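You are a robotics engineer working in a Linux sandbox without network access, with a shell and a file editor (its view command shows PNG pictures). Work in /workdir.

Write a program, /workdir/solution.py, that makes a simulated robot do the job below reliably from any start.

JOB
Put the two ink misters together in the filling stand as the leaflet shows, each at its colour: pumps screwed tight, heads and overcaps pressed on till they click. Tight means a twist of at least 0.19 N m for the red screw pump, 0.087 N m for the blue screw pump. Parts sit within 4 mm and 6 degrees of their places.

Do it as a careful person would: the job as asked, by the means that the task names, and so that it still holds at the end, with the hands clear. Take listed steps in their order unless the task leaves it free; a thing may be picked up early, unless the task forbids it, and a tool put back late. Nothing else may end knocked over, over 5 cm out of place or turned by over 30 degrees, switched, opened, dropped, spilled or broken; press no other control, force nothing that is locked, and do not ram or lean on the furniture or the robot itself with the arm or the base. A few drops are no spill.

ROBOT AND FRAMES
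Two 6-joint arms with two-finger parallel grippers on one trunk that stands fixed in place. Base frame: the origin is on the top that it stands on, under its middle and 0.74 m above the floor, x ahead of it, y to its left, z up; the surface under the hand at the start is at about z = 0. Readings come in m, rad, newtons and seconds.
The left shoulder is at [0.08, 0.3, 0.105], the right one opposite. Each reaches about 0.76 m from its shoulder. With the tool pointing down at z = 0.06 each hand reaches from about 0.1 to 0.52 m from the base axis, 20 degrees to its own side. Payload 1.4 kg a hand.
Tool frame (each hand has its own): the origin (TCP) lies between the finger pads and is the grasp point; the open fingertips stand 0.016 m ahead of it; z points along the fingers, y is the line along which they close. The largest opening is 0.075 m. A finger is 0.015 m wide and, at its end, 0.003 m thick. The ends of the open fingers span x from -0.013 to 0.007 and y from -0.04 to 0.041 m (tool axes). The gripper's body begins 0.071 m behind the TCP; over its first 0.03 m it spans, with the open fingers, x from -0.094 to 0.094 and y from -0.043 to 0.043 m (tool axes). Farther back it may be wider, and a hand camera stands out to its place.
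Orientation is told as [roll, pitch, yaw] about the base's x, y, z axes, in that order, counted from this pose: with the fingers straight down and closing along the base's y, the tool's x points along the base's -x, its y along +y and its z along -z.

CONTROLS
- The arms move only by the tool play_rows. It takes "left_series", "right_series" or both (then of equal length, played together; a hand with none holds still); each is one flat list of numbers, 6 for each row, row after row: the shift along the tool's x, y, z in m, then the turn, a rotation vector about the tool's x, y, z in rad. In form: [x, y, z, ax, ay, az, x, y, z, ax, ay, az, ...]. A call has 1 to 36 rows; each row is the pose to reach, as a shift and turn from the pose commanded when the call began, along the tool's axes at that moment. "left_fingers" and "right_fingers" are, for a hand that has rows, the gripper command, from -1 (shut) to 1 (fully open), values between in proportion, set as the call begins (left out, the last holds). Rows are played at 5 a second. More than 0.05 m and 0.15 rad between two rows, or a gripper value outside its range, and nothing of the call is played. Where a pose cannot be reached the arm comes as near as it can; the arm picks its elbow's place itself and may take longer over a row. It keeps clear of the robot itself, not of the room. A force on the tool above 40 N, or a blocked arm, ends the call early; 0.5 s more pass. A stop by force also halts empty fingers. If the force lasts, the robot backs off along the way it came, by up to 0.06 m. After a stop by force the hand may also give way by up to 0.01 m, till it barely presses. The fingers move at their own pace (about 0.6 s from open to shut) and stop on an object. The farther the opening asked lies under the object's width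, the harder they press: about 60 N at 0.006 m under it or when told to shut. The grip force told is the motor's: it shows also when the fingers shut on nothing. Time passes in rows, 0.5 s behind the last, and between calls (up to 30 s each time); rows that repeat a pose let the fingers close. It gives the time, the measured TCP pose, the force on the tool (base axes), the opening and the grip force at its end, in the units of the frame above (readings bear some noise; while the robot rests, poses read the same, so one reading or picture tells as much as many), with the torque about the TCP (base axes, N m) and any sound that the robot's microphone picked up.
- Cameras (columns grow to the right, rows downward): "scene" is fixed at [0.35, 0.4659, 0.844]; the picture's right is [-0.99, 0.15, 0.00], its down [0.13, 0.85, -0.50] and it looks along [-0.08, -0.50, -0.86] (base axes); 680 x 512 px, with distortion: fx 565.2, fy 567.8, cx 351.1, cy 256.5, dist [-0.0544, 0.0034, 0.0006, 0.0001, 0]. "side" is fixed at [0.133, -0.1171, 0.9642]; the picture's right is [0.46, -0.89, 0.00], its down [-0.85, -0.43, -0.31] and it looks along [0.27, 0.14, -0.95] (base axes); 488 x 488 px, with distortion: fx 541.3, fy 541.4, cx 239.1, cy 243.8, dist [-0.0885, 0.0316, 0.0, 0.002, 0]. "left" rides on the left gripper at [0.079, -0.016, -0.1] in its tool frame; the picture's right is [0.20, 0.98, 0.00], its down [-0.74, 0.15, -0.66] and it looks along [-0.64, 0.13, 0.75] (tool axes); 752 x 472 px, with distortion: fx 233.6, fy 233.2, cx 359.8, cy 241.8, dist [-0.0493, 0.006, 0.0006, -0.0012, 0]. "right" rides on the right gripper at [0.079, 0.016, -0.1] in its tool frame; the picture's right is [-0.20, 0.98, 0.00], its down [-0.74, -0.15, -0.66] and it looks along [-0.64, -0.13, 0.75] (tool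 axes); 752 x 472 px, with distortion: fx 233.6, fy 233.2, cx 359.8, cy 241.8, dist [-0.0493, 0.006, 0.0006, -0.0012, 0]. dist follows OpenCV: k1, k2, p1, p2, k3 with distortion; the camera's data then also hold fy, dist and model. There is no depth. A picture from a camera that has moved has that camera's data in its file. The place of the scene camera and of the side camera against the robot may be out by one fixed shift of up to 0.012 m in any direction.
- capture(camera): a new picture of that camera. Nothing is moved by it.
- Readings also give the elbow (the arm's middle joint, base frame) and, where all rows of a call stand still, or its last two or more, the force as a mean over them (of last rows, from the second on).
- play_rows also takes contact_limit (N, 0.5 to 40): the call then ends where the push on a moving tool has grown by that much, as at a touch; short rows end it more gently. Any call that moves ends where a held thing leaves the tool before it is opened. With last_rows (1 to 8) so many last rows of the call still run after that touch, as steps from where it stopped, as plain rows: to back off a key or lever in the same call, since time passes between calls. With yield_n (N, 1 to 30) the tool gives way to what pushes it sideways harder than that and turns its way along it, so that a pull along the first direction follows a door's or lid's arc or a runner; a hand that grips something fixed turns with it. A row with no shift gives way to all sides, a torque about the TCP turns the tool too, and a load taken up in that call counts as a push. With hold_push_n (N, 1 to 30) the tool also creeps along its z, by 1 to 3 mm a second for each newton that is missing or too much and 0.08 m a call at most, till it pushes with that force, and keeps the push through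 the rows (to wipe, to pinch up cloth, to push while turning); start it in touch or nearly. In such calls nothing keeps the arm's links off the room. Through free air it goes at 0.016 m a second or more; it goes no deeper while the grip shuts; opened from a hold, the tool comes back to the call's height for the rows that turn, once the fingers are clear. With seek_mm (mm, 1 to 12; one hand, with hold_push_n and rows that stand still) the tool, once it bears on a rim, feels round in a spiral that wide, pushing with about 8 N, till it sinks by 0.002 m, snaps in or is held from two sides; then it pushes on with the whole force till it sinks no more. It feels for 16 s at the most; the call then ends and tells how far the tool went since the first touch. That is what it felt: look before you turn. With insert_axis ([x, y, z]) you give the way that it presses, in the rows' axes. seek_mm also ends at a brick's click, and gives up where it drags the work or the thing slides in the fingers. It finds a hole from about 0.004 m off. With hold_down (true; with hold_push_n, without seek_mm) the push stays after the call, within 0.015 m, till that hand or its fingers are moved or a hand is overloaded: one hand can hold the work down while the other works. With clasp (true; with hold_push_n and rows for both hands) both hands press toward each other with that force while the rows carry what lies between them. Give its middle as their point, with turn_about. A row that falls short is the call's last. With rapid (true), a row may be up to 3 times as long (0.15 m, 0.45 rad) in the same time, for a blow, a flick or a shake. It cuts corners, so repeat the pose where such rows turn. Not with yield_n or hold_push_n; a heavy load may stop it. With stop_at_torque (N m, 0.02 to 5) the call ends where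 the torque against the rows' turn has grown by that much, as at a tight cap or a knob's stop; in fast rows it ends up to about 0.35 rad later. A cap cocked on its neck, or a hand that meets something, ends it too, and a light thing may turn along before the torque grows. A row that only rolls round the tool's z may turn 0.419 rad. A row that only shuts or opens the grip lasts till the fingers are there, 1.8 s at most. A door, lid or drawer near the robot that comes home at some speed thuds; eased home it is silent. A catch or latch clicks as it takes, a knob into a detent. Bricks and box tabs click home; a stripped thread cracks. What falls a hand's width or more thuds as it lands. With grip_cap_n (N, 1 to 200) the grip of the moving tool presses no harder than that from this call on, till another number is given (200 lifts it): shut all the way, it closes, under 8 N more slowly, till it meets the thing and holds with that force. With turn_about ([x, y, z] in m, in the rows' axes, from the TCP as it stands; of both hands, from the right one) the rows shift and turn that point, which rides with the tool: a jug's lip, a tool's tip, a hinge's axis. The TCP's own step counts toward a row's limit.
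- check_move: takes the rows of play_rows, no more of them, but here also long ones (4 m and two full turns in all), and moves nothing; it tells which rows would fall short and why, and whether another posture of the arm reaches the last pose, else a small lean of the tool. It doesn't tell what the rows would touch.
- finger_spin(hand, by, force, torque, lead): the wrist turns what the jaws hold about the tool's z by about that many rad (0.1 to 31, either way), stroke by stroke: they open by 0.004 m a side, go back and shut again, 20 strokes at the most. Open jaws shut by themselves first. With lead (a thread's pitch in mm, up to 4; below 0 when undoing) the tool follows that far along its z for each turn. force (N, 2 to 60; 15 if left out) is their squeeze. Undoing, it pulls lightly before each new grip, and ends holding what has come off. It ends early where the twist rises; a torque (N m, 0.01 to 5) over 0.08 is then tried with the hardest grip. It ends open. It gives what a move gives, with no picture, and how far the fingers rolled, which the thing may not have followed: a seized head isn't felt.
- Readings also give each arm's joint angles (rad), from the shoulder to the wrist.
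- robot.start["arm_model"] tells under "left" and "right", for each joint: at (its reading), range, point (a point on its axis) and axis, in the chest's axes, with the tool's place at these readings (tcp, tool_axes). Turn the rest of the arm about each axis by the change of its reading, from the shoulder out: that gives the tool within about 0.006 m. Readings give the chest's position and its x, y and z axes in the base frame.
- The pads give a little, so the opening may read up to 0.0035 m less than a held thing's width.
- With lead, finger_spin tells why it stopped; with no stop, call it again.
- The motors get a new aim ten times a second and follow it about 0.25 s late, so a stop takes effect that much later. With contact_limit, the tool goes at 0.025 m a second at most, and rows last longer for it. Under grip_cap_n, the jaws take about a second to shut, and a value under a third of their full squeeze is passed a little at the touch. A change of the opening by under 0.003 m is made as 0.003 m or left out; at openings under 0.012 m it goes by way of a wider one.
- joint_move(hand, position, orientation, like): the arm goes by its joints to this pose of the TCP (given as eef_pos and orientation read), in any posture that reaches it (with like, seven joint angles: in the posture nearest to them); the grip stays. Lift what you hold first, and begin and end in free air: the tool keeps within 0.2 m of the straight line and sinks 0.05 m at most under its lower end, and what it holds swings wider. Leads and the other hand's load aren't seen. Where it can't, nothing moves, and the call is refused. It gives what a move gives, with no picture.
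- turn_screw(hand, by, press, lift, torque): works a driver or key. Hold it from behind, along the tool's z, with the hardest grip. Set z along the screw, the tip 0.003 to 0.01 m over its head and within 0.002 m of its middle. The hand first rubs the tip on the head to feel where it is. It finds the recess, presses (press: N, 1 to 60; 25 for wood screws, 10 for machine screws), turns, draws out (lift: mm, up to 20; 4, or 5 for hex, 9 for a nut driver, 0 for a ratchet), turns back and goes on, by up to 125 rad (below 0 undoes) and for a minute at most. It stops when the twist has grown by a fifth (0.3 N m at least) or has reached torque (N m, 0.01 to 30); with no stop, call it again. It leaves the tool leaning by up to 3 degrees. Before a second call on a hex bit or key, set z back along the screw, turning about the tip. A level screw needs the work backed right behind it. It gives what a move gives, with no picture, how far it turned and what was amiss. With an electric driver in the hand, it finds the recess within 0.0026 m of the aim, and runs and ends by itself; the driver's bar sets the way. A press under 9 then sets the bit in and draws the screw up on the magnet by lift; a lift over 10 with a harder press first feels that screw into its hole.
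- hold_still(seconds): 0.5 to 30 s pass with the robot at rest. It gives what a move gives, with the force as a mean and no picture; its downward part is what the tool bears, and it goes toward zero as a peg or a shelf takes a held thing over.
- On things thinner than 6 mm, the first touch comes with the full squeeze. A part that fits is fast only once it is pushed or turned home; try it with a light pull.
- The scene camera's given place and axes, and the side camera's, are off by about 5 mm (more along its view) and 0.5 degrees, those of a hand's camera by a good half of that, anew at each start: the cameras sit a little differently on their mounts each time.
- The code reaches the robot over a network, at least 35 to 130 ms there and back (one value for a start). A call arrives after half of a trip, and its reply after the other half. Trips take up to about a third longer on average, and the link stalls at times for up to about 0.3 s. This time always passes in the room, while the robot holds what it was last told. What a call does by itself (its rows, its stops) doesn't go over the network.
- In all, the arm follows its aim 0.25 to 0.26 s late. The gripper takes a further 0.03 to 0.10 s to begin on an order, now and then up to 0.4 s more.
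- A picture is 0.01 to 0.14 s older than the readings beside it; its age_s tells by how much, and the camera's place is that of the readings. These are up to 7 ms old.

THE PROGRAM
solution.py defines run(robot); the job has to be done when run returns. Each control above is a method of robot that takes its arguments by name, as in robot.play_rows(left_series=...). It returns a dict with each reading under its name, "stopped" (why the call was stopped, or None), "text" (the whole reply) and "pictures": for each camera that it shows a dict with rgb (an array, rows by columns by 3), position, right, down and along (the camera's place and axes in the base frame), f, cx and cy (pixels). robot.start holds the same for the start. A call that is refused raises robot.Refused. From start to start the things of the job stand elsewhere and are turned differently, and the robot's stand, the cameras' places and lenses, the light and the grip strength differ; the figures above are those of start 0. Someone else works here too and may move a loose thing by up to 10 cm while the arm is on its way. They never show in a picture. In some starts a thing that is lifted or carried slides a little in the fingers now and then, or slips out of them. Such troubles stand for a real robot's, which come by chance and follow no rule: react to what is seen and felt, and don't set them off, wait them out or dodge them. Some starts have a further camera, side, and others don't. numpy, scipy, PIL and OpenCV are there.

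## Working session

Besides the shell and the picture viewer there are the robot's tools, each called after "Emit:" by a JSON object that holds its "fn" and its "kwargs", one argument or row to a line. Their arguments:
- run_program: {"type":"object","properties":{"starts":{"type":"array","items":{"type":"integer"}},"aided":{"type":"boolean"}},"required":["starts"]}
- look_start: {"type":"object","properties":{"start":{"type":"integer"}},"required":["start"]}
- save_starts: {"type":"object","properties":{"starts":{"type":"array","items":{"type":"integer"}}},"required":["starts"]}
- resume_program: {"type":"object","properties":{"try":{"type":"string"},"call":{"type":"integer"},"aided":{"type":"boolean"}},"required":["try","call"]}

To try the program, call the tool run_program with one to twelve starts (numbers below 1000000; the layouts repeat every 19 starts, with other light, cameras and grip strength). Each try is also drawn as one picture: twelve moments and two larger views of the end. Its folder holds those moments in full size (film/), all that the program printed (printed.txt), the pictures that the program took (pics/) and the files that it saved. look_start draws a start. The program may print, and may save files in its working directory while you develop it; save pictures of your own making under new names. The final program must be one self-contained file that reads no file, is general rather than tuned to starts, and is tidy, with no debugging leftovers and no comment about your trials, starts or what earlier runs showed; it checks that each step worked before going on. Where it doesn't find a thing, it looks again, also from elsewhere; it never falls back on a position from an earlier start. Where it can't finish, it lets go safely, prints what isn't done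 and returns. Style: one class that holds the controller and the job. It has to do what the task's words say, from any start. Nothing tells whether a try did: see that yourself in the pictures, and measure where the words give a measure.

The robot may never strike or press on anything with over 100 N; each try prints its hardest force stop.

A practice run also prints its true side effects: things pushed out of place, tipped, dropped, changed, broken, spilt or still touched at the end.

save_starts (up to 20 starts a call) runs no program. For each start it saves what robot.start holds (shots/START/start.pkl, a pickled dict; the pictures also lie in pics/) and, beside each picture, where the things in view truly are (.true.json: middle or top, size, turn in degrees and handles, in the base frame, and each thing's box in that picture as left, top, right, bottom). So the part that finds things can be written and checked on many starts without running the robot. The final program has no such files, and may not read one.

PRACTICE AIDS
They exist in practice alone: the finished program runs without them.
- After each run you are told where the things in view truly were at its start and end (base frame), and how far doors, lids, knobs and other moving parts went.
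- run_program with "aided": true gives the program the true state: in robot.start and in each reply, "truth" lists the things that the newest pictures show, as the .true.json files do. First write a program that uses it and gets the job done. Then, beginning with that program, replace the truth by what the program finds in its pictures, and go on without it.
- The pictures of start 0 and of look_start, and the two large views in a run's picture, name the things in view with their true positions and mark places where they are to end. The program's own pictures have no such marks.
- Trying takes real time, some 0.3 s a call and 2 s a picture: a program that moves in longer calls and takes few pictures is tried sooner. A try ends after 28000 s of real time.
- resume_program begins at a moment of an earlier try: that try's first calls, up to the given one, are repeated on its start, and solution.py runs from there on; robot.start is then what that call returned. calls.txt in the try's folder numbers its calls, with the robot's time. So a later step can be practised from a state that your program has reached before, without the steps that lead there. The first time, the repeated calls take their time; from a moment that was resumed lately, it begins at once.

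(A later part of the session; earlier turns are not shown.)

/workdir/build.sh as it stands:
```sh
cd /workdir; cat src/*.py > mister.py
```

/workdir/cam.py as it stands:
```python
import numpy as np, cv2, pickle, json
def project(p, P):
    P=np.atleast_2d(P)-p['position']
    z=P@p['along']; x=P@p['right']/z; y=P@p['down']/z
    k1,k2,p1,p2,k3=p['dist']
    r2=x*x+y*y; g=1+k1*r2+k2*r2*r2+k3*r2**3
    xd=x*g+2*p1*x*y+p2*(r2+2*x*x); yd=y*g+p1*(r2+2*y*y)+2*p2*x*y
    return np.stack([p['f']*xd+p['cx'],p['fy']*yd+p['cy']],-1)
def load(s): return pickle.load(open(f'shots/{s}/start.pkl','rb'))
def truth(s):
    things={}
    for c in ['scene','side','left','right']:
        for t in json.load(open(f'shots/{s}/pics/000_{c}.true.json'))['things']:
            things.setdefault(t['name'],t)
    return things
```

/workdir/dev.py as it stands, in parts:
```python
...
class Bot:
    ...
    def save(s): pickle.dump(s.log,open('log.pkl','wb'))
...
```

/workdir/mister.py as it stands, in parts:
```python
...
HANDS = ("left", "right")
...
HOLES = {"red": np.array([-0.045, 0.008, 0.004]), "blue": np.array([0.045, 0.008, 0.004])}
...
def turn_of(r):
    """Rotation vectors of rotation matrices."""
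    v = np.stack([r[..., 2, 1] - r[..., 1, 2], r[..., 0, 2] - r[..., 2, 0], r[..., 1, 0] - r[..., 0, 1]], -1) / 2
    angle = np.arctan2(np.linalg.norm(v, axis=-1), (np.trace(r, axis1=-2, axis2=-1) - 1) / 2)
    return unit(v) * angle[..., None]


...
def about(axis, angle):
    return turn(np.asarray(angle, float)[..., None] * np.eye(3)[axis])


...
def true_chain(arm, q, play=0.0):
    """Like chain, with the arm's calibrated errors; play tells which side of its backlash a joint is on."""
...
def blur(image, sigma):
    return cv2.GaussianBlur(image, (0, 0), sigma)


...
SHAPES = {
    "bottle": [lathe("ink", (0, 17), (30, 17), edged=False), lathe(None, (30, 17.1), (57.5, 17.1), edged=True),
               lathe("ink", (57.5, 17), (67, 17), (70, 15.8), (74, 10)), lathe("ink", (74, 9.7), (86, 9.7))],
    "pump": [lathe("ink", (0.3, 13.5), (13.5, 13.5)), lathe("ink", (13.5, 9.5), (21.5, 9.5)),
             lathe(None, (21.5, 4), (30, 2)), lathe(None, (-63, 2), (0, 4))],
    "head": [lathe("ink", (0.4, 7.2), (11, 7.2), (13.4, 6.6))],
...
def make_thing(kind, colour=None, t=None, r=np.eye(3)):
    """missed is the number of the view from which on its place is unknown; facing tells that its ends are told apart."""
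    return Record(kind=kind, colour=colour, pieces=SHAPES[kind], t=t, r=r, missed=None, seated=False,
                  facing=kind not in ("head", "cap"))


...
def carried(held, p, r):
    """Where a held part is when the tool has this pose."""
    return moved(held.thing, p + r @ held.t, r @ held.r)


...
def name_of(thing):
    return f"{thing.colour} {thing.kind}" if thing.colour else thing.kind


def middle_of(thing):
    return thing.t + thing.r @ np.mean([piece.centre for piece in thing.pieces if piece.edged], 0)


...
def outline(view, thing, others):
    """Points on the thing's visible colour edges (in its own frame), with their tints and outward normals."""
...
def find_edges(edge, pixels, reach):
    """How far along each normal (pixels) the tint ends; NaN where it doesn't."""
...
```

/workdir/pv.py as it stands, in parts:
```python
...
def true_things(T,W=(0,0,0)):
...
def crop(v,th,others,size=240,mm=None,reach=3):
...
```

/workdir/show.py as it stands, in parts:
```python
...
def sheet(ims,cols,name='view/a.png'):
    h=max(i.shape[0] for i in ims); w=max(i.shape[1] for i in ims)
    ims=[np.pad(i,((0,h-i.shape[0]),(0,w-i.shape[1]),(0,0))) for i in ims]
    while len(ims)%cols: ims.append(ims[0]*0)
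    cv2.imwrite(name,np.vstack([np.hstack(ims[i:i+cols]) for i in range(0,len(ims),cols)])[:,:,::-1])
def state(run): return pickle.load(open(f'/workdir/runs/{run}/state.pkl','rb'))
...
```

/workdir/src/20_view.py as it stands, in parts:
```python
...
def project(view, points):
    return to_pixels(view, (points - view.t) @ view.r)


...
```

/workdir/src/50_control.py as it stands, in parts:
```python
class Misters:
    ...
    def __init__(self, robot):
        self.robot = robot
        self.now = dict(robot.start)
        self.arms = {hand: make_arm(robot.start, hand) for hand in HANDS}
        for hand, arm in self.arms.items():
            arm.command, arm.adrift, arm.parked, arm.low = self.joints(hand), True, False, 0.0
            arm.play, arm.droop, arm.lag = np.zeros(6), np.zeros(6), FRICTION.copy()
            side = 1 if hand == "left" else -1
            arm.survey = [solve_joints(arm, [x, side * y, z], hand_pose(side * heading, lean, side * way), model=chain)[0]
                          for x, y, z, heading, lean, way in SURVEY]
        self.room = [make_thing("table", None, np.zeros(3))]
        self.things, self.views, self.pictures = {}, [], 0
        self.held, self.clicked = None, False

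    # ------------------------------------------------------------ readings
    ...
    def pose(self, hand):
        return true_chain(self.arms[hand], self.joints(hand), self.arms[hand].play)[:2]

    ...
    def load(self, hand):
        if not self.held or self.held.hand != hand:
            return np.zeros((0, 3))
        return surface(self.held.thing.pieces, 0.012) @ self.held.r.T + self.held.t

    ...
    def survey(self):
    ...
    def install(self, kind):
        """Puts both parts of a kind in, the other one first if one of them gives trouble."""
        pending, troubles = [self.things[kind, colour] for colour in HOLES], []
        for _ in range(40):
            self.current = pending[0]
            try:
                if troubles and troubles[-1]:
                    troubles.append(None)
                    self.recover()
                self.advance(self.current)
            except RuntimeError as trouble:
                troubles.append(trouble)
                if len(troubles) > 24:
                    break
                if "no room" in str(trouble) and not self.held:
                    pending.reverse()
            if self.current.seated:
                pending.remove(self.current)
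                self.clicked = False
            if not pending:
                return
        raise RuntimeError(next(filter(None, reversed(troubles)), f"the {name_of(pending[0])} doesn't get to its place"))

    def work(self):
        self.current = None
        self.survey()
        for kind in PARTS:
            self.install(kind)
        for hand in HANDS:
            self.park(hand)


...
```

```bash
cd /workdir && df -h . | tail -1; du -sh runs; ls runs/023_start1 runs/023_start1/pics | head -30; head -12 runs/023_start1/calls.txt; cat shots/0/pics/000_scene.true.json | head -c 1800; python3 -c "
import pickle
s=pickle.load(open('runs/023_start1/state.pkl','rb'))
print(s['calls'][3][2]['text']); print(s['calls'][3][2].keys())"
```

```text
/dev/vda        252G  3.0G   79G   4% /
1.1G	runs
runs/023_start1:
calls.txt
film
film.png
log.txt
pics
printed.txt
solution.py
state.pkl

runs/023_start1/pics:
000_left.json
000_left.png
000_right.json
000_right.png
000_scene.json
000_scene.png
000_side.json
000_side.png
005_left.json
005_left.png
006_right.json
006_right.png
009_left.json
009_left.png
010_right.json
010_right.png
013_left.json
013_left.png
014_right.json
1 0.8 s joint_move
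2 1.7 s joint_move
3 3.1 s play_rows
4 4.8 s play_rows
5 4.9 s capture
6 5.4 s capture
7 8.4 s play_rows
8 8.5 s capture
9 8.7 s capture
10 12.1 s play_rows
11 12.2 s capture
12 12.4 s capture
{"time_s": 0.0, "things": [{"name": "filling stand", "centre": [0.315, 0.053, 0.023], "size": [0.17, 0.08, 0.03], "yaw": -2.0, "tilt": 0, "foot_top_z": [0.008, 0.038], "box": [276, 264, 386, 327]}, {"name": "red spray bottle", "centre": [0.323, -0.105, 0.051], "size": [0.035, 0.035, 0.086], "yaw": 79.0, "tilt": 0, "foot_top_z": [0.008, 0.094], "box": [302, 187, 324, 227]}, {"name": "blue spray bottle", "centre": [0.385, 0.134, 0.051], "size": [0.035, 0.035, 0.086], "yaw": -104.0, "tilt": 0, "foot_top_z": [0.008, 0.094], "box": [278, 323, 303, 339]}, {"name": "red screw pump", "centre": [0.425, -0.173, 0.066], "size": [0.027, 0.027, 0.093], "yaw": -90.0, "tilt": 0, "foot_top_z": [0.019, 0.112], "box": [240, 158, 257, 177]}, {"name": "red spray head", "centre": [0.349, -0.038, 0.015], "size": [0.014, 0.014, 0.013], "yaw": -115.0, "tilt": 0, "foot_top_z": [0.008, 0.021], "box": [299, 247, 309, 257]}, {"name": "red overcap", "centre": [0.366, 0.292, 0.021], "size": [0.026, 0.026, 0.031], "yaw": -88.0, "tilt": 90, "foot_top_z": [0.008, 0.034], "box": [308, 437, 329, 464]}, {"name": "blue screw pump", "centre": [0.425, -0.107, 0.066], "size": [0.027, 0.027, 0.093], "yaw": -90.0, "tilt": 0, "foot_top_z": [0.019, 0.112], "box": [242, 189, 259, 208]}, {"name": "blue spray head", "centre": [0.287, 0.266, 0.015], "size": [0.014, 0.014, 0.013], "yaw": 109.0, "tilt": 0, "foot_top_z": [0.008, 0.021], "box": [365, 418, 375, 430]}, {"name": "blue overcap", "centre": [0.473, -0.001, 0.021], "size": [0.026, 0.026, 0.031], "yaw": 166.0, "tilt": 90, "foot_top_z": [0.008, 0.034], "box": [221, 270, 243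, 288]}, {"name": "pump rack", "centre": [0.425, -0.14, 0.045], "size": [0.15, 0.07, 0.074], "yaw": -90.0, "tilt": 0, "foot_top_z": [0.008, 0.082], "box": [234, 151, 279, 249]}, {"name": "mistetime_s: 4.8
left_eef_pos: [0.281, 0.318, 0.1651]
left_orientation: [0.007, -0.043, -0.295]
left_force: [0.5, -0.7, 1.1]
left_mean force: [1.12, -0.39, 1.05]
left_moment: [-0.03, 0.03, 0.03]
left_opening: 0.075
left_grip_force: 0.0
left_joint angles: [-0.024, -0.063, 0.0, 1.719, 1.442, 1.564, -0.319]
left_elbow: [0.064, 0.2998, 0.3691]
right_eef_pos: [0.2816, -0.3167, 0.1655]
right_orientation: [-0.004, -0.04, 0.292]
right_force: [1.8, 1.0, 1.2]
right_mean force: [1.82, 0.48, 1.15]
right_moment: [0.01, 0.0, -0.02]
right_opening: 0.075
right_grip_force: 0.0
right_joint angles: [-0.021, -0.058, 0.0, 1.714, 1.445, 1.562, -0.312]
right_elbow: [0.0651, -0.2999, 0.3688]
left joints allow a turn about the tool's z of: [1.745, -2.618]
right joints allow a turn about the tool's z of: [2.618, -1.745]
chest position: [0.0, -0.0002, 0.1049]
chest axes: [[1.0, 0.0, 0.0], [0.0, 1.0, 0.0], [0.0, 0.0, 1.0]]
dict_keys(['stopped', 'text', 'time_s', 'left_eef_pos', 'left_orientation', 'left_force', 'left_mean force', 'left_moment', 'left_opening', 'left_grip_force', 'left_joint angles', 'left_elbow', 'right_eef_pos', 'right_orientation', 'right_force', 'right_mean force', 'right_moment', 'right_opening', 'right_grip_force', 'right_joint angles', 'right_elbow', "left joints allow a turn about the tool's z of", "right joints allow a turn about the tool's z of", 'chest position', 'chest axes', 'truth'])
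```

```bash
cd /workdir && cp devbase.py devbase_old.py && python3 - <<'E'
import re
p='src/50_control.py'; s=open(p).read()
s=s.replace('''        self.held, self.clicked = None, False
''','''        self.current, self.held, self.clicked = None, None, False
''',1)
s=s.replace('''        pending, troubles = [self.things[kind, colour] for colour in HOLES], []
        for _ in range(40):
            self.current = pending[0]
''','''        pending, troubles = [part for part in self.things.values() if part.kind == kind and not part.seated], []
        for _ in range(40):
            if not pending:
                return
            self.current = pending[0]
''')
s=s.replace('''            if not pending:
                return
        raise RuntimeError(next''','''        raise RuntimeError(next''')
s=s.replace('''        self.current = None
        self.survey()
''','''        self.survey()
''')
open(p,'w').write(s)
p='src/30_shapes.py'; s=open(p).read()
s=s.replace("missed=None, seated=False,","missed=None, since=0, seated=False,")
open(p,'w').write(s)
E
cat > devbase.py <<'E'
import sys,pickle,time,os,traceback,functools
sys.path.insert(0,'/workdir')
import mister as M
from mister import *
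np.set_printoptions(precision=1,suppress=True,linewidth=220)
KNOWN=('time_s','chest','taken','truth')+tuple(h+'_'+k for h in HANDS for k in ('eef','ori','force','mo','op','grip','joint','elb','mean'))+('left joints allow','right joints allow')
KIND={'stand':'stand','bottle':'bottle','pump':'pump','head':'head','overcap':'cap','rack':'rack'}
MID={'stand':15,'bottle':43,'pump':-16.5,'head':6.5,'cap':15.5,'rack':37}
def fmt(x):
    if isinstance(x,Record) and hasattr(x,'kind'): return name_of(x).replace(' ','_')
    if isinstance(x,Record): return '.'
    if isinstance(x,np.ndarray): return '.' if x.size>3 else str(x*1000)
    if isinstance(x,float): return '%.4g'%x
    return str(x)[:40]
class Saver(pickle.Pickler):
    def persistent_id(s,o):
        if isinstance(o,np.ndarray) and o.dtype==np.uint8 and o.ndim==3: return s.ids.get(id(o))
class Loader(pickle.Unpickler):
    def persistent_load(s,pid):
        im=np.ascontiguousarray(cv2.imread(pid[0])[:,:,::-1]); return blur(im,0.7) if pid[1] else im
def load(path): return Loader(open(path,'rb')).load()
class Dev(M.Misters):
    def __init__(s,robot):
        s.f=open('log.txt','w'); s.n=0; s.depth=0; s.tr={}; s.errs=[]; s.t0=time.time()
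        super().__init__(robot)
    def say(s,*a): print(' '*s.depth+' '.join(str(x) for x in a),file=s.f,flush=True)
    def call(s,name,**k):
        s.n+=1
        try: r=super().call(name,**k)
        except RuntimeError: s.n-=0; raise
        for t in r.get('truth') or []: s.tr[t['name']]=t
        extra=[l for l in r['text'].split('\n') if not l.startswith(KNOWN)]
        if extra or r['stopped']: s.say('[%d %s]'%(s.n,name),r['stopped'],str(extra)[:300])
        return r
    def look(s,h,*a,**k):
        v=super().look(h,*a,**k); v.n=s.n; v.path=os.path.abspath('pics/%03d_%s.png'%(s.n,h)); v.truth=s.now.get('truth')
        s.say('look #%d call %d'%(v.number,s.n),h,'' if v.slack<1 else 'UNGAUGED',[name_of(t) for t in s.things.values() if t.missed==v.number] or '')
        s.dump('v%d.pkl'%v.number,dict(view=v,things=s.things,room=s.room,held=s.held))
        return v
    def dump(s,name,d):
        os.makedirs('ck',exist_ok=True); p=Saver(open('ck/'+name,'wb')); p.ids={}
        for v in s.views:
            if hasattr(v,'path'): p.ids[id(v.rgb)]=(v.path,0); p.ids[id(v.smooth)]=(v.path,1)
        p.dump(d)
    def checkpoint(s):
        d={k:v for k,v in vars(s).items() if k not in ('robot','f')}; d['now']=dict(d['now'],pictures=None); s.dump('s%d.pkl'%s.n,d)
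    def true(s,th):
        """true foot and axis in the job's frame"""
        def get(th):
            for n,t in s.tr.items():
                if KIND.get(n.split()[-1])==th.kind and (th.colour is None or n.startswith(th.colour)): return t
        t,st=get(th),s.things.get(('stand',None))
        if not t or st is None or st.t is None or not get(st): return ''
        w=(st.t-get(st)['centre'])*[1,1,0]; ax=(about(2,np.radians(t['yaw']))@about(1,np.radians(t['tilt'])))[:,2]
        return 'TRUE %s tilt %s yaw %s z %s'%((np.array(t['centre'])+w-ax*MID[th.kind]/1000)*1000,t['tilt'],t['yaw'],t['foot_top_z'])
    def where(s,th): return '%s %s tilt %.1f %s'%(name_of(th),th.t*1000,np.degrees(np.arccos(np.clip(th.r[2,2],-1,1))),s.true(th))
    def st(s,h):
        p,r=s.pose(h); return 'p %s lean %.0f F %s M %s op %.1f g %.0f'%(p*1000,np.degrees(np.arccos(-r[2,2])),np.array(s.now[h+'_force']),s.now[h+'_moment'],s.now[h+'_opening']*1000,s.now[h+'_grip_force'])
    def advance(s,part):
        s.checkpoint(); s.say('== CK %d t=%.0f real %.0f'%(s.n,s.now['time_s'],time.time()-s.t0),name_of(part))
        try: super().advance(part)
        except RuntimeError as e: s.say('!! ',e); s.errs.append('%d:%s'%(s.n,e)); raise
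    def check_hold(s,view):
        h=s.held; t0,r0=h.t,h.r; super().check_hold(view)
        s.say('hold',h.t*1000,'d',(h.t-t0)*1000,np.degrees(turn_of(h.r@r0.T)),'sup %.2f/%d'%s.lastfit(),s.where(carried(h,*view.tool)))
    def lastfit(s): return max((f.support,f.expected) for f in FITS[-4:] if f.kind==FITS[-1].kind)
    def follow(s,th,view):
        t0=th.t
        try: super().follow(th,view)
        finally: s.say('follow d',(th.t-t0)*1000,'sup %.2f/%d'%(FITS[-1].support,FITS[-1].expected),s.where(th))
    def inspect(s,h,th):
        try: super().inspect(h,th)
        finally: s.say('inspect sup %.2f/%d'%(FITS[-1].support,FITS[-1].expected),s.where(th))
    def find(s,th):
        super().find(th); s.say('found',s.where(th))
    def place(s,h,goal,*a):
        n=s.n; super().place(h,goal,*a); s.say('place',s.n-n,'calls err',(s.pose(h)[0]-true_chain(s.arms[h],goal)[0])*1000)
    def glide(s,h,p,r,*a,**k):
        super().glide(h,p,r,*a,**k); s.say('glide',s.n,'err',(s.pose(h)[0]-p)*1000,s.st(h))
FITS=[]
_fit=M.fit_thing
def fit_thing(*a,**k):
    f=_fit(*a,**k); FITS.append(f); del FITS[:-8]; return f
M.fit_thing=fit_thing
def traced(name,state):
    base=getattr(M.Misters,name)
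    def f(s,*a,**k):
        if not state: s.say(name,*map(fmt,a))
        s.depth+=1
        try: r=base(s,*a,**k)
        finally: s.depth-=1
        if state: s.say(name,s.n,*map(fmt,a),*([] if r is None else ['->',fmt(r)]),s.st(a[0]))
        return r
    setattr(Dev,name,f)
for n in 'pick put set_aside aim enter press_home screw tell_ends look_at sweep recover release'.split():
    if hasattr(M.Misters,n): traced(n,0)
for n in 'grip swing push fly stroke'.split(): traced(n,1)
def resume(robot,run,n,cls=Dev):
    s=cls.__new__(cls); s.robot=robot; s.f=open('log.txt','w'); vars(s).update(load('/workdir/runs/%s/ck/s%d.pkl'%(run,n))); s.depth=0; s.t0=time.time(); s.errs=[]
    for th in list(s.things.values())+s.room:
        if not (th.kind=='bottle'): th.pieces=SHAPES[th.kind]
    s.survey=lambda:None
    return s
def go(s):
    try: s.work()
    except Exception: traceback.print_exc(file=s.f); print(traceback.format_exc()[-300:])
    s.checkpoint(); print('calls',s.n,'t %.0f'%s.now['time_s'],'; '.join(s.errs)[:400])
E
cat > solution.py <<'E'
import sys; sys.path.insert(0,'/workdir')
from devbase import *
def run(robot): go(Dev(robot))
E
sh build.sh; python3 -c "import devbase"
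```

```text
(no output)
```

Emit:
{"fn": "run_program", "kwargs": {
  "starts": [0],
  "aided": true
}}

```text
start 0: the program ran to its end; ended at 2236 s after 877 calls; force stops 0; side effects: none; picture: runs/024_start0/film.png
truly, at the start (base frame, m): filling stand middle [0.315, 0.053, 0.023], turned -2.0 degrees; red spray bottle middle [0.323, -0.105, 0.051], turned 79.0 degrees; blue spray bottle middle [0.385, 0.134, 0.051], turned -104.0 degrees; red screw pump middle [0.425, -0.173, 0.066], turned -90.0 degrees; red spray head middle [0.349, -0.038, 0.015], turned -115.0 degrees; red overcap middle [0.366, 0.292, 0.021], turned -88.0 degrees; blue screw pump middle [0.425, -0.107, 0.066], turned -90.0 degrees; blue spray head middle [0.287, 0.266, 0.015], turned 109.0 degrees; blue overcap middle [0.473, -0.001, 0.021], turned 166.0 degrees; pump rack middle [0.425, -0.14, 0.045], turned -90.0 degrees; mister project board middle [0.355, 0.1, 0.004], turned -90.0 degrees; mister leaflet middle [0.629, 0.09, 0.133], turned -91.0 degrees; folded teal t-shirt middle [0.326, -0.704, 0.01], turned -91.0 degrees; folded teal t-shirt middle [0.321, -0.709, 0.03], turned -89.0 degrees
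truly, at the end (base frame, m): filling stand middle [0.315, 0.053, 0.023], turned -2.0 degrees; red spray bottle middle [0.201, 0.043, 0.035], turned -131.0 degrees; blue spray bottle middle [0.385, 0.134, 0.051], turned -104.0 degrees; red screw pump middle [0.425, -0.173, 0.066], turned -90.0 degrees; red spray head middle [0.349, -0.038, 0.015], turned -115.0 degrees; red overcap middle [0.369, 0.292, 0.02], turned 3.0 degrees; blue screw pump middle [0.425, -0.107, 0.066], turned -90.0 degrees; blue spray head middle [0.287, 0.266, 0.015], turned 109.0 degrees; blue overcap middle [0.474, 0.002, 0.02], turned 76.0 degrees; mister project board middle [0.355, 0.1, 0.004], turned -90.0 degrees; pump rack middle [0.425, -0.14, 0.045], turned -90.0 degrees; mister leaflet middle [0.629, 0.09, 0.133], turned -91.0 degrees; folded teal t-shirt middle [0.321, -0.709, 0.03], turned -89.0 degrees; folded teal t-shirt middle [0.326, -0.704, 0.01], turned -91.0 degrees
le "/workdir/mister.py", line 1562, in work
    self.install(kind)
    ~~~~~~~~~~~~^^^^^^
  File "/workdir/mister.py", line 1557, in install
    raise RuntimeError(next(filter(None, reversed(troubles)), f"the {name_of(pending[0])} doesn't get to its place"))
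RuntimeError: the red bottle isn't found

calls 877 t 2235 66:the red bottle isn't seen on its place; 135:the red bottle doesn't go in; 205:the red bottle doesn't go in; 276:the stand isn't seen where it was; 295:the stand isn't found; 368:the red bottle doesn't come over its place; 418:the red bottle doesn't go in; 455:the red bottle isn't seen on its place; 539:the red bottle isn't found; 623:the red bottle isn't found; 709:the red bottle isn't found; 7
```

```bash
cd /workdir && sed -n 1,140p runs/024_start0/log.txt | cut -c1-210
```

```text
sweep
 fly 4 right . p [ 257.9 -357.6  167.4] lean 3 F [1.1 0.  1.6] M [-0.01, -0.01, -0.02] op 75.2 g 0
 fly 6 left . p [278.9 315.9 165.5] lean 3 F [ 1.6 -0.2  1.2] M [0.0, 0.05, 0.05] op 75.2 g 0
 look #1 call 7 left  
 fly 8 left . p [250.  298.  166.6] lean 7 F [ 1.5 -0.2  1.4] M [0.02, -0.01, 0.0] op 75.2 g 0
 look #2 call 9 left  
 fly 10 left . p [219.7 266.1 167.1] lean 8 F [ 1.2 -0.2  0.9] M [-0.03, -0.01, 0.03] op 75.2 g 0
 look #3 call 11 left  
 fly 12 left . p [211.1 173.7 158.8] lean 3 F [-0.9  1.9 -0.7] M [-0.04, 0.04, -0.02] op 75.2 g 0
 look #4 call 13 left  
 fly 14 left . p [288.6 164.2 171.2] lean 14 F [-1.7  0.8 -2. ] M [0.02, 0.0, 0.03] op 75.2 g 0
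 look #5 call 15 left  
 fly 16 left . p [368.2 216.5 162.6] lean 12 F [-2.4  0.4 -1.5] M [-0.06, -0.03, -0.01] op 75.2 g 0
 look #6 call 17 left  
 fly 18 left . p [353.2 302.3 167.9] lean 17 F [1.6 0.2 1.7] M [0.03, 0.02, -0.02] op 75.2 g 0
 look #7 call 19 left  
 fly 20 left . p [258.8 360.9 162.2] lean 5 F [ 1.  -0.6  1.2] M [-0.01, -0.01, -0.02] op 75.2 g 0
 look #8 call 21 left  
 fly 22 left . p [258.4 361.1 162. ] lean 5 F [1.4 0.  0.3] M [-0.03, -0.02, 0.03] op 75.2 g 0
 fly 23 right . p [ 270.7 -320.7  163.1] lean 2 F [-2.2 -1.5 -1.4] M [-0.05, 0.02, 0.02] op 75.2 g 0
 look #9 call 24 right  
 fly 25 right . p [ 245.  -299.   169.6] lean 3 F [1.4 0.2 1.3] M [0.03, 0.01, 0.04] op 75.2 g 0
 look #10 call 26 right  
 fly 27 right . p [ 220.8 -270.2  169.9] lean 4 F [ 0.9 -1.1  1.3] M [0.03, -0.02, -0.05] op 75.2 g 0
 look #11 call 28 right  
 fly 29 right . p [ 213.4 -180.   163. ] lean 2 F [-1.1 -1.5 -1.6] M [0.01, 0.03, 0.01] op 75.2 g 0
 look #12 call 30 right  
 fly 31 right . p [ 292.2 -168.1  170.3] lean 10 F [-1.  -0.5 -2.2] M [-0.04, 0.01, -0.05] op 75.2 g 0
 look #13 call 32 right  
 fly 33 right . p [ 374.6 -216.6  162.9] lean 11 F [-2.  -0.4 -1.6] M [0.05, 0.0, -0.03] op 75.2 g 0
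 look #14 call 34 right  
 fly 35 right . p [ 355.4 -299.7  163.5] lean 12 F [3.1 0.7 1.1] M [-0.03, 0.0, 0.01] op 75.2 g 0
 look #15 call 36 right  
 fly 37 right . p [ 260.5 -355.1  163.4] lean 1 F [1.  0.4 1. ] M [0.04, -0.02, 0.0] op 75.2 g 0
 look #16 call 38 right  
found stand [310.1  53.1   8. ] tilt 0.0 TRUE [310.1  53.1   8. ] tilt 0 yaw -2.0 z [0.008, 0.038]
found red bottle [ 318.3 -104.8    8. ] tilt 0.0 TRUE [ 318.1 -104.9    8. ] tilt 0 yaw 79.0 z [0.008, 0.094]
found blue bottle [380.1 134.1   8. ] tilt 0.0 TRUE [380.1 134.1   8. ] tilt 0 yaw -104.0 z [0.008, 0.094]
found red pump [ 420.2 -172.8   82.4] tilt 1.0 TRUE [ 420.1 -172.9   82.5] tilt 0 yaw -90.0 z [0.019, 0.112]
found blue pump [ 419.8 -106.8   82.6] tilt 0.3 TRUE [ 420.1 -106.9   82.5] tilt 0 yaw -90.0 z [0.019, 0.112]
found red head [344.1 -37.7   8. ] tilt 0.0 TRUE [344.1 -37.9   8.5] tilt 0 yaw -115.0 z [0.008, 0.021]
found blue head [282.1 266.    8. ] tilt 0.0 TRUE [282.1 266.1   8.5] tilt 0 yaw 109.0 z [0.008, 0.021]
found red cap [360.1 307.8  21. ] tilt 90.0 TRUE [360.5 307.5  21. ] tilt 90 yaw -88.0 z [0.008, 0.034]
found blue cap [453.8   2.8  21. ] tilt 90.0 TRUE [483.1  -4.7  21. ] tilt 90 yaw 166.0 z [0.008, 0.034]
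== CK 38 t=50 real 57 red bottle
pick red_bottle
 grip 39 right 0.05 p [ 258.2 -355.3  162.5] lean 0 F [ 1.3  0.2 -0.6] M [0.04, 0.0, 0.05] op 50.0 g 0
 fly 40 right . p [ 318.4 -111.5  131.8] lean 20 F [0.3 0.  0.8] M [-0.02, 0.01, 0.0] op 50.0 g 0
 look #17 call 41 right  
 follow d [ 0.1 -0.1 -0. ] sup 0.80/91 red bottle [ 318.3 -104.8    8. ] tilt 0.0 TRUE [ 318.1 -104.9    8. ] tilt 0 yaw 79.0 z [0.008, 0.094]
 glide 42 err [ 0.1 -2.  -0.3] p [ 317.6 -108.   117.8] lean 20 F [-0.3 -1.7  1. ] M [-0.06, 0.01, 0.05] op 50.0 g 0
 place 3 calls err [-0.3 -0.2 -0.4]
 look #18 call 45 right  
 follow d [ 0.  0. -0.] sup 0.78/93 red bottle [ 318.3 -104.8    8. ] tilt 0.0 TRUE [ 318.1 -104.9    8. ] tilt 0 yaw 79.0 z [0.008, 0.094]
 glide 46 err [-1.2  0.9  0.9] p [ 316.5 -105.6   70.7] lean 20 F [-0.7  0.4  0.7] M [-0.03, 0.02, 0.0] op 50.0 g 0
 look #19 call 47 right  
 follow d [-0.   0.1  0. ] sup 0.67/100 red bottle [ 318.3 -104.7    8. ] tilt 0.0 TRUE [ 318.1 -104.9    8. ] tilt 0 yaw 79.0 z [0.008, 0.094]
 grip 48 right 0 20 p [ 317.5 -105.3   69. ] lean 20 F [-0.4 -0.8  1.7] M [-0.03, 0.02, 0.02] op 33.2 g 17
 glide 49 err [-0.3 -1.2 -2.6] p [ 317.3 -106.5  122.2] lean 20 F [-0.2  0.4 -1. ] M [-0.01, 0.03, -0.03] op 33.2 g 17
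 look #20 call 50 right  
 hold [14.2 -0.2 60.2] d [-6.2 -0.2  0.8] [ 0.  -4.6 -0. ] sup 0.72/91 red bottle [ 321.9 -101.8   60.2] tilt 4.0 TRUE [ 316.9 -106.7   61. ] tilt 1 yaw 79.0 z [0.061, 0.147]
== CK 50 t=102 real 91 red bottle
put
 fly 51 right . p [263.3  60.4 136. ] lean 16 F [0.8 0.3 0.3] M [-0.02, 0.04, 0.0] op 33.2 g 17
 enter 0 0.038 0.007
  aim right red_bottle 0.038 0.006 0 [0. 0. 0.]
   look #21 call 52 right  
   hold [13.8 -0.4 60.3] d [-0.5 -0.2  0.1] [ 0.2 -0.2 -0.1] sup 0.81/91 red bottle [264.1  63.1  74.1] tilt 0.9 TRUE [262.5  57.1  75.1] tilt 4 yaw 99.0 z [0.073, 0.162]
   follow d [0.  0.1 0. ] sup 0.93/167 stand [310.1  53.1   8. ] tilt 0.0 TRUE [310.1  53.1   8. ] tilt 0 yaw -2.0 z [0.008, 0.038]
   glide 53 err [ 0.4 -0.9 -4.4] p [264.9  60.7 101.5] lean 16 F [1.3 2.1 0.1] M [-0.01, 0.07, 0.0] op 33.2 g 17
   place 4 calls err [-1.  -0.9 -2.1]
   look #22 call 57 right  
   hold [13.9 -0.5 60.4] d [ 0.2 -0.1  0. ] [ 0.2  0.3 -0.1] sup 0.79/92 red bottle [264.4  62.4  40.9] tilt 0.1 TRUE [262.6  57.2  42.1] tilt 4 yaw 99.0 z [0.04, 0.13]
   follow d [ 0. -0.  0.] sup 0.94/166 stand [310.2  53.1   8. ] tilt 0.0 TRUE [310.2  53.1   8. ] tilt 0 yaw -2.0 z [0.008, 0.038]
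   place 2 calls err [ 0.4 -0.1 -0.2]
   look #23 call 60 right  
   hold [13.6 -0.6 60.3] d [-0.3 -0.1 -0. ] [ 0.1 -0.2 -0. ] sup 0.80/90 red bottle [266.   64.4  44.1] tilt 1.1 TRUE [263.5  58.9  45.1] tilt 3 yaw 99.0 z [0.044, 0.132]
   follow d [ 0. -0.  0.] sup 0.94/167 stand [310.2  53.1   8. ] tilt 0.0 TRUE [310.2  53.1   8. ] tilt 0 yaw -2.0 z [0.008, 0.038]
  swing 61 right [13.6 -0.6 60.3] 0.01311 p [264.2  61.5  98.1] lean 15 F [-1.5 -2.2 -0.2] M [-0.02, 0.0, -0.01] op 33.2 g 17
  look #24 call 62 right  
  hold [14.1 -0.8 60.5] d [ 0.5 -0.1  0.1] [ 0.1  0.4 -0. ] sup 0.82/92 red bottle [265.7  63.2  36.1] tilt 0.5 TRUE [263.7  57.4  37.2] tilt 5 yaw 99.0 z [0.035, 0.125]
 glide 63 err [ 8.3 16.5  9.5] p [272.4  78.   82.6] lean 21 F [0.7 2.3 1.7] M [0.01, -0.02, 0.0] op 32.8 g 16
 release
  grip 64 right 0.05 p [266.8  67.7  79.2] lean 18 F [0.9 0.1 0.3] M [0.02, -0.03, -0.02] op 50.0 g 0
  glide 65 err [ 0.5 -0.7  0.7] p [267.3  67.1 129.5] lean 18 F [-0.9 -1.7 -0.4] M [0.0, -0.05, -0.04] op 50.0 g 0
 look #25 call 66 right  
 follow d [-0.1 -0.   0. ] sup 0.93/172 stand [310.1  53.1   8. ] tilt 0.0 TRUE [310.1  53.1   8. ] tilt 0 yaw -2.0 z [0.008, 0.038]
 inspect sup 0.09/79 red bottle [276.7  84.8  21. ] tilt 4.7 TRUE [277.3  56.5  24.1] tilt 22 yaw 105.0 z [0.015, 0.113]
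!!  the red bottle isn't seen on its place
recover
== CK 66 t=148 real 139 red bottle
look_at [279.6  81.1  80.8]
 fly 67 right . p [280.1  74.1 132.6] lean 33 F [1.7 2.1 1.2] M [-0.05, 0.01, -0.01] op 50.0 g 0
 look #26 call 68 right  
found red bottle [265.9  68.5  20.8] tilt 16.9 TRUE [277.3  56.5  24.1] tilt 22 yaw 105.0 z [0.015, 0.113]
pick red_bottle
 grip 69 right 0.05 p [280.6  73.6 132. ] lean 33 F [2.1 1.3 0.8] M [-0.08, 0.0, -0.04] op 50.0 g 0
 fly 70 right . p [277.1  77.3 147.4] lean 25 F [ 0.1 -1.1  0.7] M [0.01, 0.04, 0.06] op 50.0 g 0
 look #27 call 71 right  
 follow d [ 0.6 -1.  -0. ] sup 0.77/96 red bottle [266.4  67.5  20.8] tilt 16.9 TRUE [277.3  56.5  24.1] tilt 22 yaw 105.0 z [0.015, 0.113]
 glide 72 err [ 1.6 -1.3  6.2] p [278.4  77.5 135.9] lean 24 F [-0.1 -0.8  1.6] M [-0.02, 0.04, 0.01] op 50.0 g 0
 place 2 calls err [ 0.4 -0.5 -0.3]
 look #28 call 74 right  
 follow d [ 0.4 -0.  -0. ] sup 0.77/97 red bottle [266.9  67.4  20.8] tilt 16.9 TRUE [277.3  56.5  24.1] tilt 22 yaw 105.0 z [0.015, 0.113]
 glide 75 err [-1.6  3.2  4.1] p [276.6  81.2  84.2] lean 23 F [-0.4  0.7  1.7] M [-0.07, 0.03, -0.02] op 50.0 g 0
 look #29 call 76 right  
 follow d [ 1.7  1.4 -0. ] sup 0.74/103 red bottle [268.6  68.9  20.8] tilt 16.9 TRUE [277.3  56.5  24.1] tilt 22 yaw 105.0 z [0.015, 0.113]
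 glide 77 err [-2.   0.8 -0.8] p [276.4  81.   79.2] lean 23 F [-1.4 -2.1  0.5] M [-0.01, -0.03, -0.02] op 50.0 g 0
 look #30 call 78 right  
 follow d [0.5 0.3 0. ] sup 0.73/103 red bottle [269.1  69.2  20.8] tilt 16.9 TRUE [277.3  56.5  24.1] tilt 22 yaw 105.0 z [0.015, 0.113]
 glide 79 err [-1.3  1.3  4.2] p [278.1  82.   84.2] lean 24 F [-1.5 -2.3 -1.6] M [0.05, -0.01, -0.02] op 50.0 g 0
 look #31 call 80 right  
 follow d [-0.2 -0.  -0. ] sup 0.73/103 red bottle [268.9  69.2  20.8] tilt 16.9 TRUE [277.3  56.5  24.1] tilt 22 yaw 105.0 z [0.015, 0.113]
 glide 81 err [-2.5  1.6  1.1] p [276.8  81.8  80.9] lean 23 F [-0.2 -0.5  1.2] M [-0.06, 0.02, -0.02] op 50.0 g 0
 look #32 call 82 right  
 follow d [ 0.2 -0.  -0. ] sup 0.75/103 red bottle [269.1  69.2  20.8] tilt 16.9 TRUE [277.3  56.5  24.1] tilt 22 yaw 105.0 z [0.015, 0.113]
 grip 83 right 0 20 p [277.7  81.9  79.5] lean 23 F [-0.7 -0.5  2.2] M [-0.03, 0.06, 0.03] op 34.0 g 16
 glide 84 err [-0.8  1.   4.9] p [276.8  82.9 139.9] lean 24 F [-0.8 -2.2 -0.8] M [0.02, 0.01, 0.03] op 34.0 g 16
 look #33 call 85 right  
 hold [35.6 -0.2 50.4] d [-2.  -0.2  0.4] [ 0.1 -3.4 -0.1] sup 0.65/97 red bottle [269.1  73.   79.6] tilt 13.1 TRUE [275.   58.6  84.3] tilt 19 yaw 106.0 z [0.076, 0.173]
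== CK 85 t=182 real 170 red bottle
put
 fly 86 right . p [264.8  60.5 129.4] lean 36 F [0.9 1.5 0.8] M [-0.03, 0.02, 0.03] op 33.6 g 16
 enter 0 0.038 0.007
  aim right red_bottle 0.038 0.006 0 [0. 0. 0.]
   look #34 call 87 right  
   hold [35.5 -0.4 50.1] d [-0.1 -0.2 -0.3] [ 0.1  0.  -0.1] sup 0.66/97 red bottle [265.3  61.2  68. ] tilt 0.9 TRUE [261.3  49.   69.3] tilt 7 yaw 103.0 z [0.066, 0.158]
   follow d [0.  0.1 0. ] sup 0.94/154 stand [310.1  53.2   8. ] tilt 0.0 TRUE [310.1  53.2   8. ] tilt 0 yaw -2.0 z [0.008, 0.038]
   glide 88 err [ 0.1 -1.3 -0.8] p [264.6  60.4 104.6] lean 37 F [ 1.1  1.9 -0.4] M [-0.01, -0.02, -0.01] op 33.6 g 16
   place 2 calls err [ 0.   0.3 -0.1]
   look #35 call 90 right  
   hold [36.  -0.6 49.9] d [ 0.5 -0.3 -0.2] [ 0.1  0.3 -0.1] sup 0.67/97 red bottle [264.8  64.1  43.4] tilt 0.5 TRUE [261.1  51.8  44.2] tilt 6 yaw 103.0 z [0.042, 0.132]
   follow d [ 0.  -0.1 -0. ] sup 0.93/159 stand [310.2  53.1   8. ] tilt 0.0 TRUE [310.2  53.1   8. ] tilt 0 yaw -2.0 z [0.008, 0.038]
   place 3 calls err [-0.1  0.4 -0.1]
   look #36 call 94 right  
   hold [35.8 -0.9 49.9] d [-0.2 -0.2  0. ] [ 0.1 -0.2 -0.1] sup 0.71/97 red bottle [266.1  64.2  43.9] tilt 0.9 TRUE [261.   52.4  45.2] tilt 5 yaw 103.0 z [0.043, 0.133]
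   follow d [-0.1  0.1  0. ] sup 0.93/159 stand [310.1  53.1   8. ] tilt 0.0 TRUE [310.1  53.1   8. ] tilt 0 yaw -2.0 z [0.008, 0.038]
  swing 95 right [35.8 -0.9 49.9] 0.01286 p [264.9  62.5  99. ] lean 37 F [-1.6 -2.3  2.3] M [-0.08, 0.05, 0.03] op 33.6 g 16
  look #37 call 96 right  
  hold [36.3 -1.  49.6] d [ 0.5 -0.2 -0.2] [ 0.1  0.4 -0.1] sup 0.67/97 red bottle [266.1  62.9  37.3] tilt 0.5 TRUE [262.3  51.   38.3] tilt 7 yaw 103.0 z [0.036, 0.127]
```

```bash
cd /workdir && cat > dv.py <<'E'
from devbase import *
import pv
from show import sheet,tag,bright
from pv import draw,crop,true_things
def V(run,k):
    d=load(f'/workdir/runs/{run}/ck/v{k}.pkl')
    for th in list(d['things'].values())+d['room']+d['view'].gripper:
        if len(th.pieces)==len(SHAPES[th.kind]): th.pieces=SHAPES[th.kind]
    return Record(**d)
def truth_of(d):
    T={t['name']:t for t in d.view.truth}
    return T
def TT(d,W):
    return true_things({t['name']:t for t in d.view.truth},W)
E
cat > /tmp/a.py <<'E'
import sys; sys.path.insert(0,'/workdir')
from dv import *
ims=[]
for k in (19,20):
    d=V('024_start0',k); v=d.view; T=TT(d,(-0.0049,0.0001,0)); th=T['bottle','red']
    if k==20: th.r=np.eye(3)
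    ims+= [crop(v,th,[],700)]
sheet(ims,2)
E
python3 /tmp/a.py
```

```text
[ WARN:0@0.288] global loadsave.cpp:275 findDecoder imread_('/workdir/runs/024_start0/pics/047_right.png'): can't open/read file: check file path/integrity
Traceback (most recent call last):
  File "/tmp/a.py", line 5, in <module>
    d=V('024_start0',k); v=d.view; T=TT(d,(-0.0049,0.0001,0)); th=T['bottle','red']
  File "/workdir/dv.py", line 6, in V
    d=load(f'/workdir/runs/{run}/ck/v{k}.pkl')
  File "/workdir/devbase.py", line 21, in load
    def load(path): return Loader(open(path,'rb')).load()
                           ~~~~~~~~~~~~~~~~~~~~~~~~~~~~^^
  File "/workdir/devbase.py", line 20, in persistent_load
    im=np.ascontiguousarray(cv2.imread(pid[0])[:,:,::-1]); return blur(im,0.7) if pid[1] else im
                            ~~~~~~~~~~~~~~~~~~^^^^^^^^^^
TypeError: 'NoneType' object is not subscriptable
```

View /workdir/view/a.png

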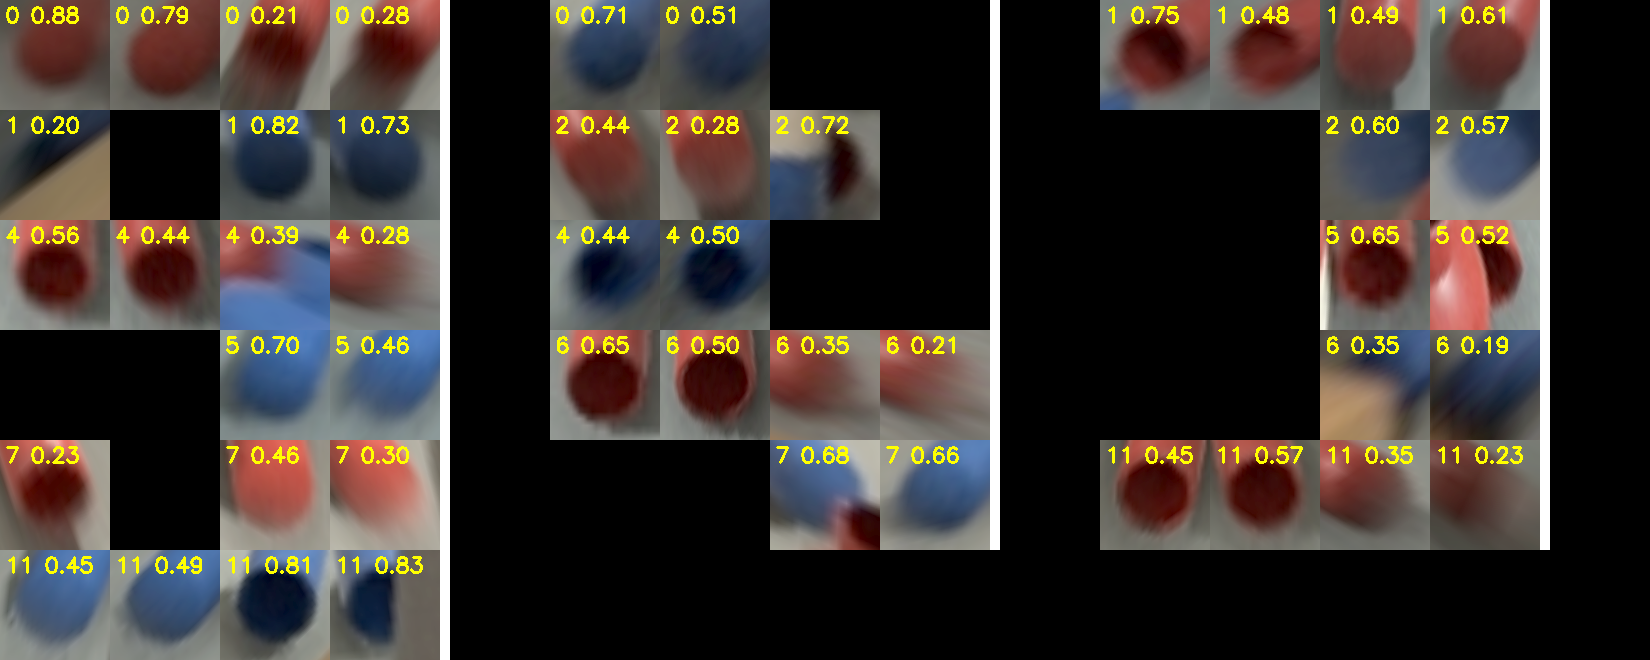

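```bash
cd /workdir && ls runs/024_start0/pics | grep png | head -30 | tr '\n' ' '; ls runs/024_start0/pics | wc -l; sed -n 1,12p runs/024_start0/calls.txt; du -sh runs/024_start0
```

```text
000_left.png 000_right.png 000_scene.png 000_side.png 008_left.png 011_left.png 013_left.png 016_left.png 018_left.png 021_left.png 023_left.png 025_left.png 029_right.png 032_right.png 034_right.png 037_right.png 039_right.png 042_right.png 044_right.png 046_right.png 050_right.png 057_right.png 059_right.png 063_right.png 066_right.png 073_right.png 077_right.png 080_right.png 084_right.png 087_right.png 730
1 1.4 s play_rows
2 2.8 s play_rows
3 3.6 s joint_move
4 6.0 s play_rows
5 6.8 s joint_move
6 8.6 s play_rows
7 8.7 s capture
8 11.9 s play_rows
9 11.9 s capture
10 15.4 s play_rows
11 15.5 s capture
12 17.6 s play_rows
192M	runs/024_start0
```

```bash
cd /workdir && python3 - <<'E'
p='devbase.py'; s=open(p).read()
s=s.replace("im=np.ascontiguousarray(cv2.imread(pid[0])[:,:,::-1]);","im=np.load(pid[0]+'.npy');")
s=s.replace("v.path=os.path.abspath('pics/%03d_%s.png'%(s.n,h));","v.path=os.path.abspath('ck/%d'%s.n); os.makedirs('ck',exist_ok=True); np.save(v.path,v.rgb);")
open(p,'w').write(s)
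import glob,re,cv2,numpy as np
pics=sorted((f for f in glob.glob('runs/024_start0/pics/*.png') if '/000_' not in f),key=lambda f:int(re.findall(r'(\d+)_\w+.png',f)[0]))
for m,f in list(zip(re.finditer(r'look #(\d+) call (\d+) (\w+)',open('runs/024_start0/log.txt').read()),pics))[:60]:
    np.save('runs/024_start0/pics/%03d_%s.png.npy'%(int(m[2]),m[3]),cv2.imread(f)[:,:,::-1].copy())
E
python3 /tmp/a.py
```

```text
(no output)
```

View /workdir/view/a.png

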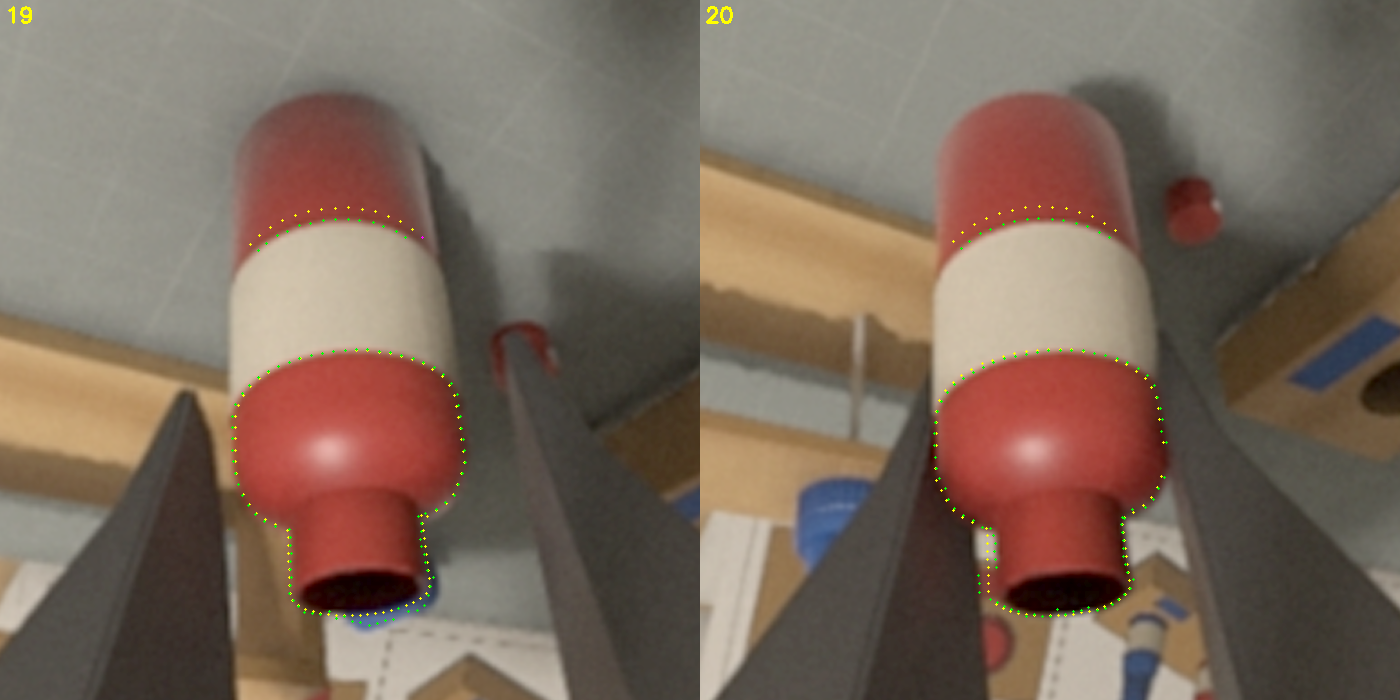

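```bash
cd /workdir && cat > /tmp/a.py <<'E'
import sys; sys.path.insert(0,'/workdir')
from dv import *
np.set_printoptions(precision=2)
def resid(v,th,others,groups):
    e=outline(v,th,others)
    if not e: return ''
    P=e.points@th.r.T+th.t; px=project(v,P); d=find_edges(e,px,5)
    dz=((project(v,P+th.r[:,2]*1e-3)-px)*e.normals).sum(1)
    out=[]
    for z in groups:
        k=(np.abs(e.points[:,2]*1000-z)<0.3)&(np.abs(dz)>0.3)&(d==d)
        out.append('%g:%+.2f(%d)'%(z,np.median(d[k]/dz[k]),k.sum()) if k.sum()>2 else '-')
    return out,'%.2f'%np.nanmedian(d),'dist %.0f'%(1000*np.linalg.norm(v.t-middle_of(th)))
for k in list(range(1,20)):
    d=V('024_start0',k); v=d.view; T=TT(d,(-0.0049,0.0001,0)); D=V('024_start0',19)
    if k<=16: v=[x for x in load('runs/024_start0/ck/s38.pkl')['views'] if x.number==k][0]
    for c in HOLES:
        th=D.things['bottle',c]; r=resid(v,th,[t for t in D.things.values() if t is not th],(30,57.5,86))
        if r: print(k,c,*r)
E
python3 /tmp/a.py
```

```text
1 red ['30:+3.73(10)', '-', '-'] 3.37 dist 478
1 blue ['30:+3.58(11)', '57.5:-0.40(8)', '-'] 1.00 dist 320
2 blue ['30:+3.21(16)', '57.5:-0.52(23)', '86:+0.45(23)'] 0.49 dist 290
3 blue ['30:+3.69(9)', '57.5:-0.39(12)', '86:-0.27(7)'] 0.25 dist 346
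4 red ['30:+3.55(14)', '57.5:-0.08(19)', '86:-0.42(10)'] 0.31 dist 387
4 blue ['30:+3.81(10)', '57.5:-0.34(13)', '86:+0.21(9)'] 0.26 dist 314
5 blue ['30:+3.13(14)', '57.5:-0.77(18)', '86:+0.24(8)'] 0.47 dist 256
6 blue ['30:+2.94(11)', '57.5:-1.20(17)', '86:+0.18(12)'] 0.60 dist 243
7 red ['30:+4.23(14)', '57.5:+0.42(17)', '86:-2.12(10)'] -0.15 dist 491
7 blue ['30:+3.54(14)', '57.5:-0.41(12)', '-'] 0.85 dist 298
8 red ['30:+4.51(13)', '57.5:+0.67(16)', '86:-1.62(11)'] -0.27 dist 541
9 red ['30:+3.23(15)', '57.5:-0.24(21)', '86:+0.46(14)'] 0.36 dist 324
9 blue ['30:+4.32(14)', '57.5:+0.64(19)', '86:+0.54(12)'] 0.22 dist 538
10 red ['30:+3.04(15)', '57.5:-0.49(22)', '86:+0.55(23)'] 0.72 dist 276
11 red ['30:+3.46(6)', '57.5:+0.27(7)', '86:+0.44(4)'] 0.27 dist 331
12 red ['30:+3.22(12)', '57.5:-0.49(16)', '86:+0.42(10)'] 0.41 dist 278
13 red ['30:+3.05(12)', '57.5:-0.62(16)', '86:+0.93(12)'] 0.45 dist 246
13 blue ['30:+4.50(7)', '57.5:+0.55(10)', '86:+0.28(5)'] -0.05 dist 446
15 red ['30:+3.22(15)', '57.5:-0.16(20)', '86:+0.50(13)'] 0.31 dist 311
17 red ['30:+2.56(13)', '57.5:-0.90(21)', '86:+0.57(19)'] 0.60 dist 170
17 blue ['30:+3.88(12)', '57.5:+0.04(12)', '-'] 0.15 dist 362
18 red ['30:+2.59(14)', '57.5:-0.90(22)', '86:+0.56(21)'] 0.68 dist 159
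18 blue ['30:+3.80(12)', '57.5:+0.25(8)', '-'] 0.21 dist 354
19 red ['30:+2.97(14)', '57.5:-0.28(22)', '86:+0.77(20)'] 0.41 dist 129
```

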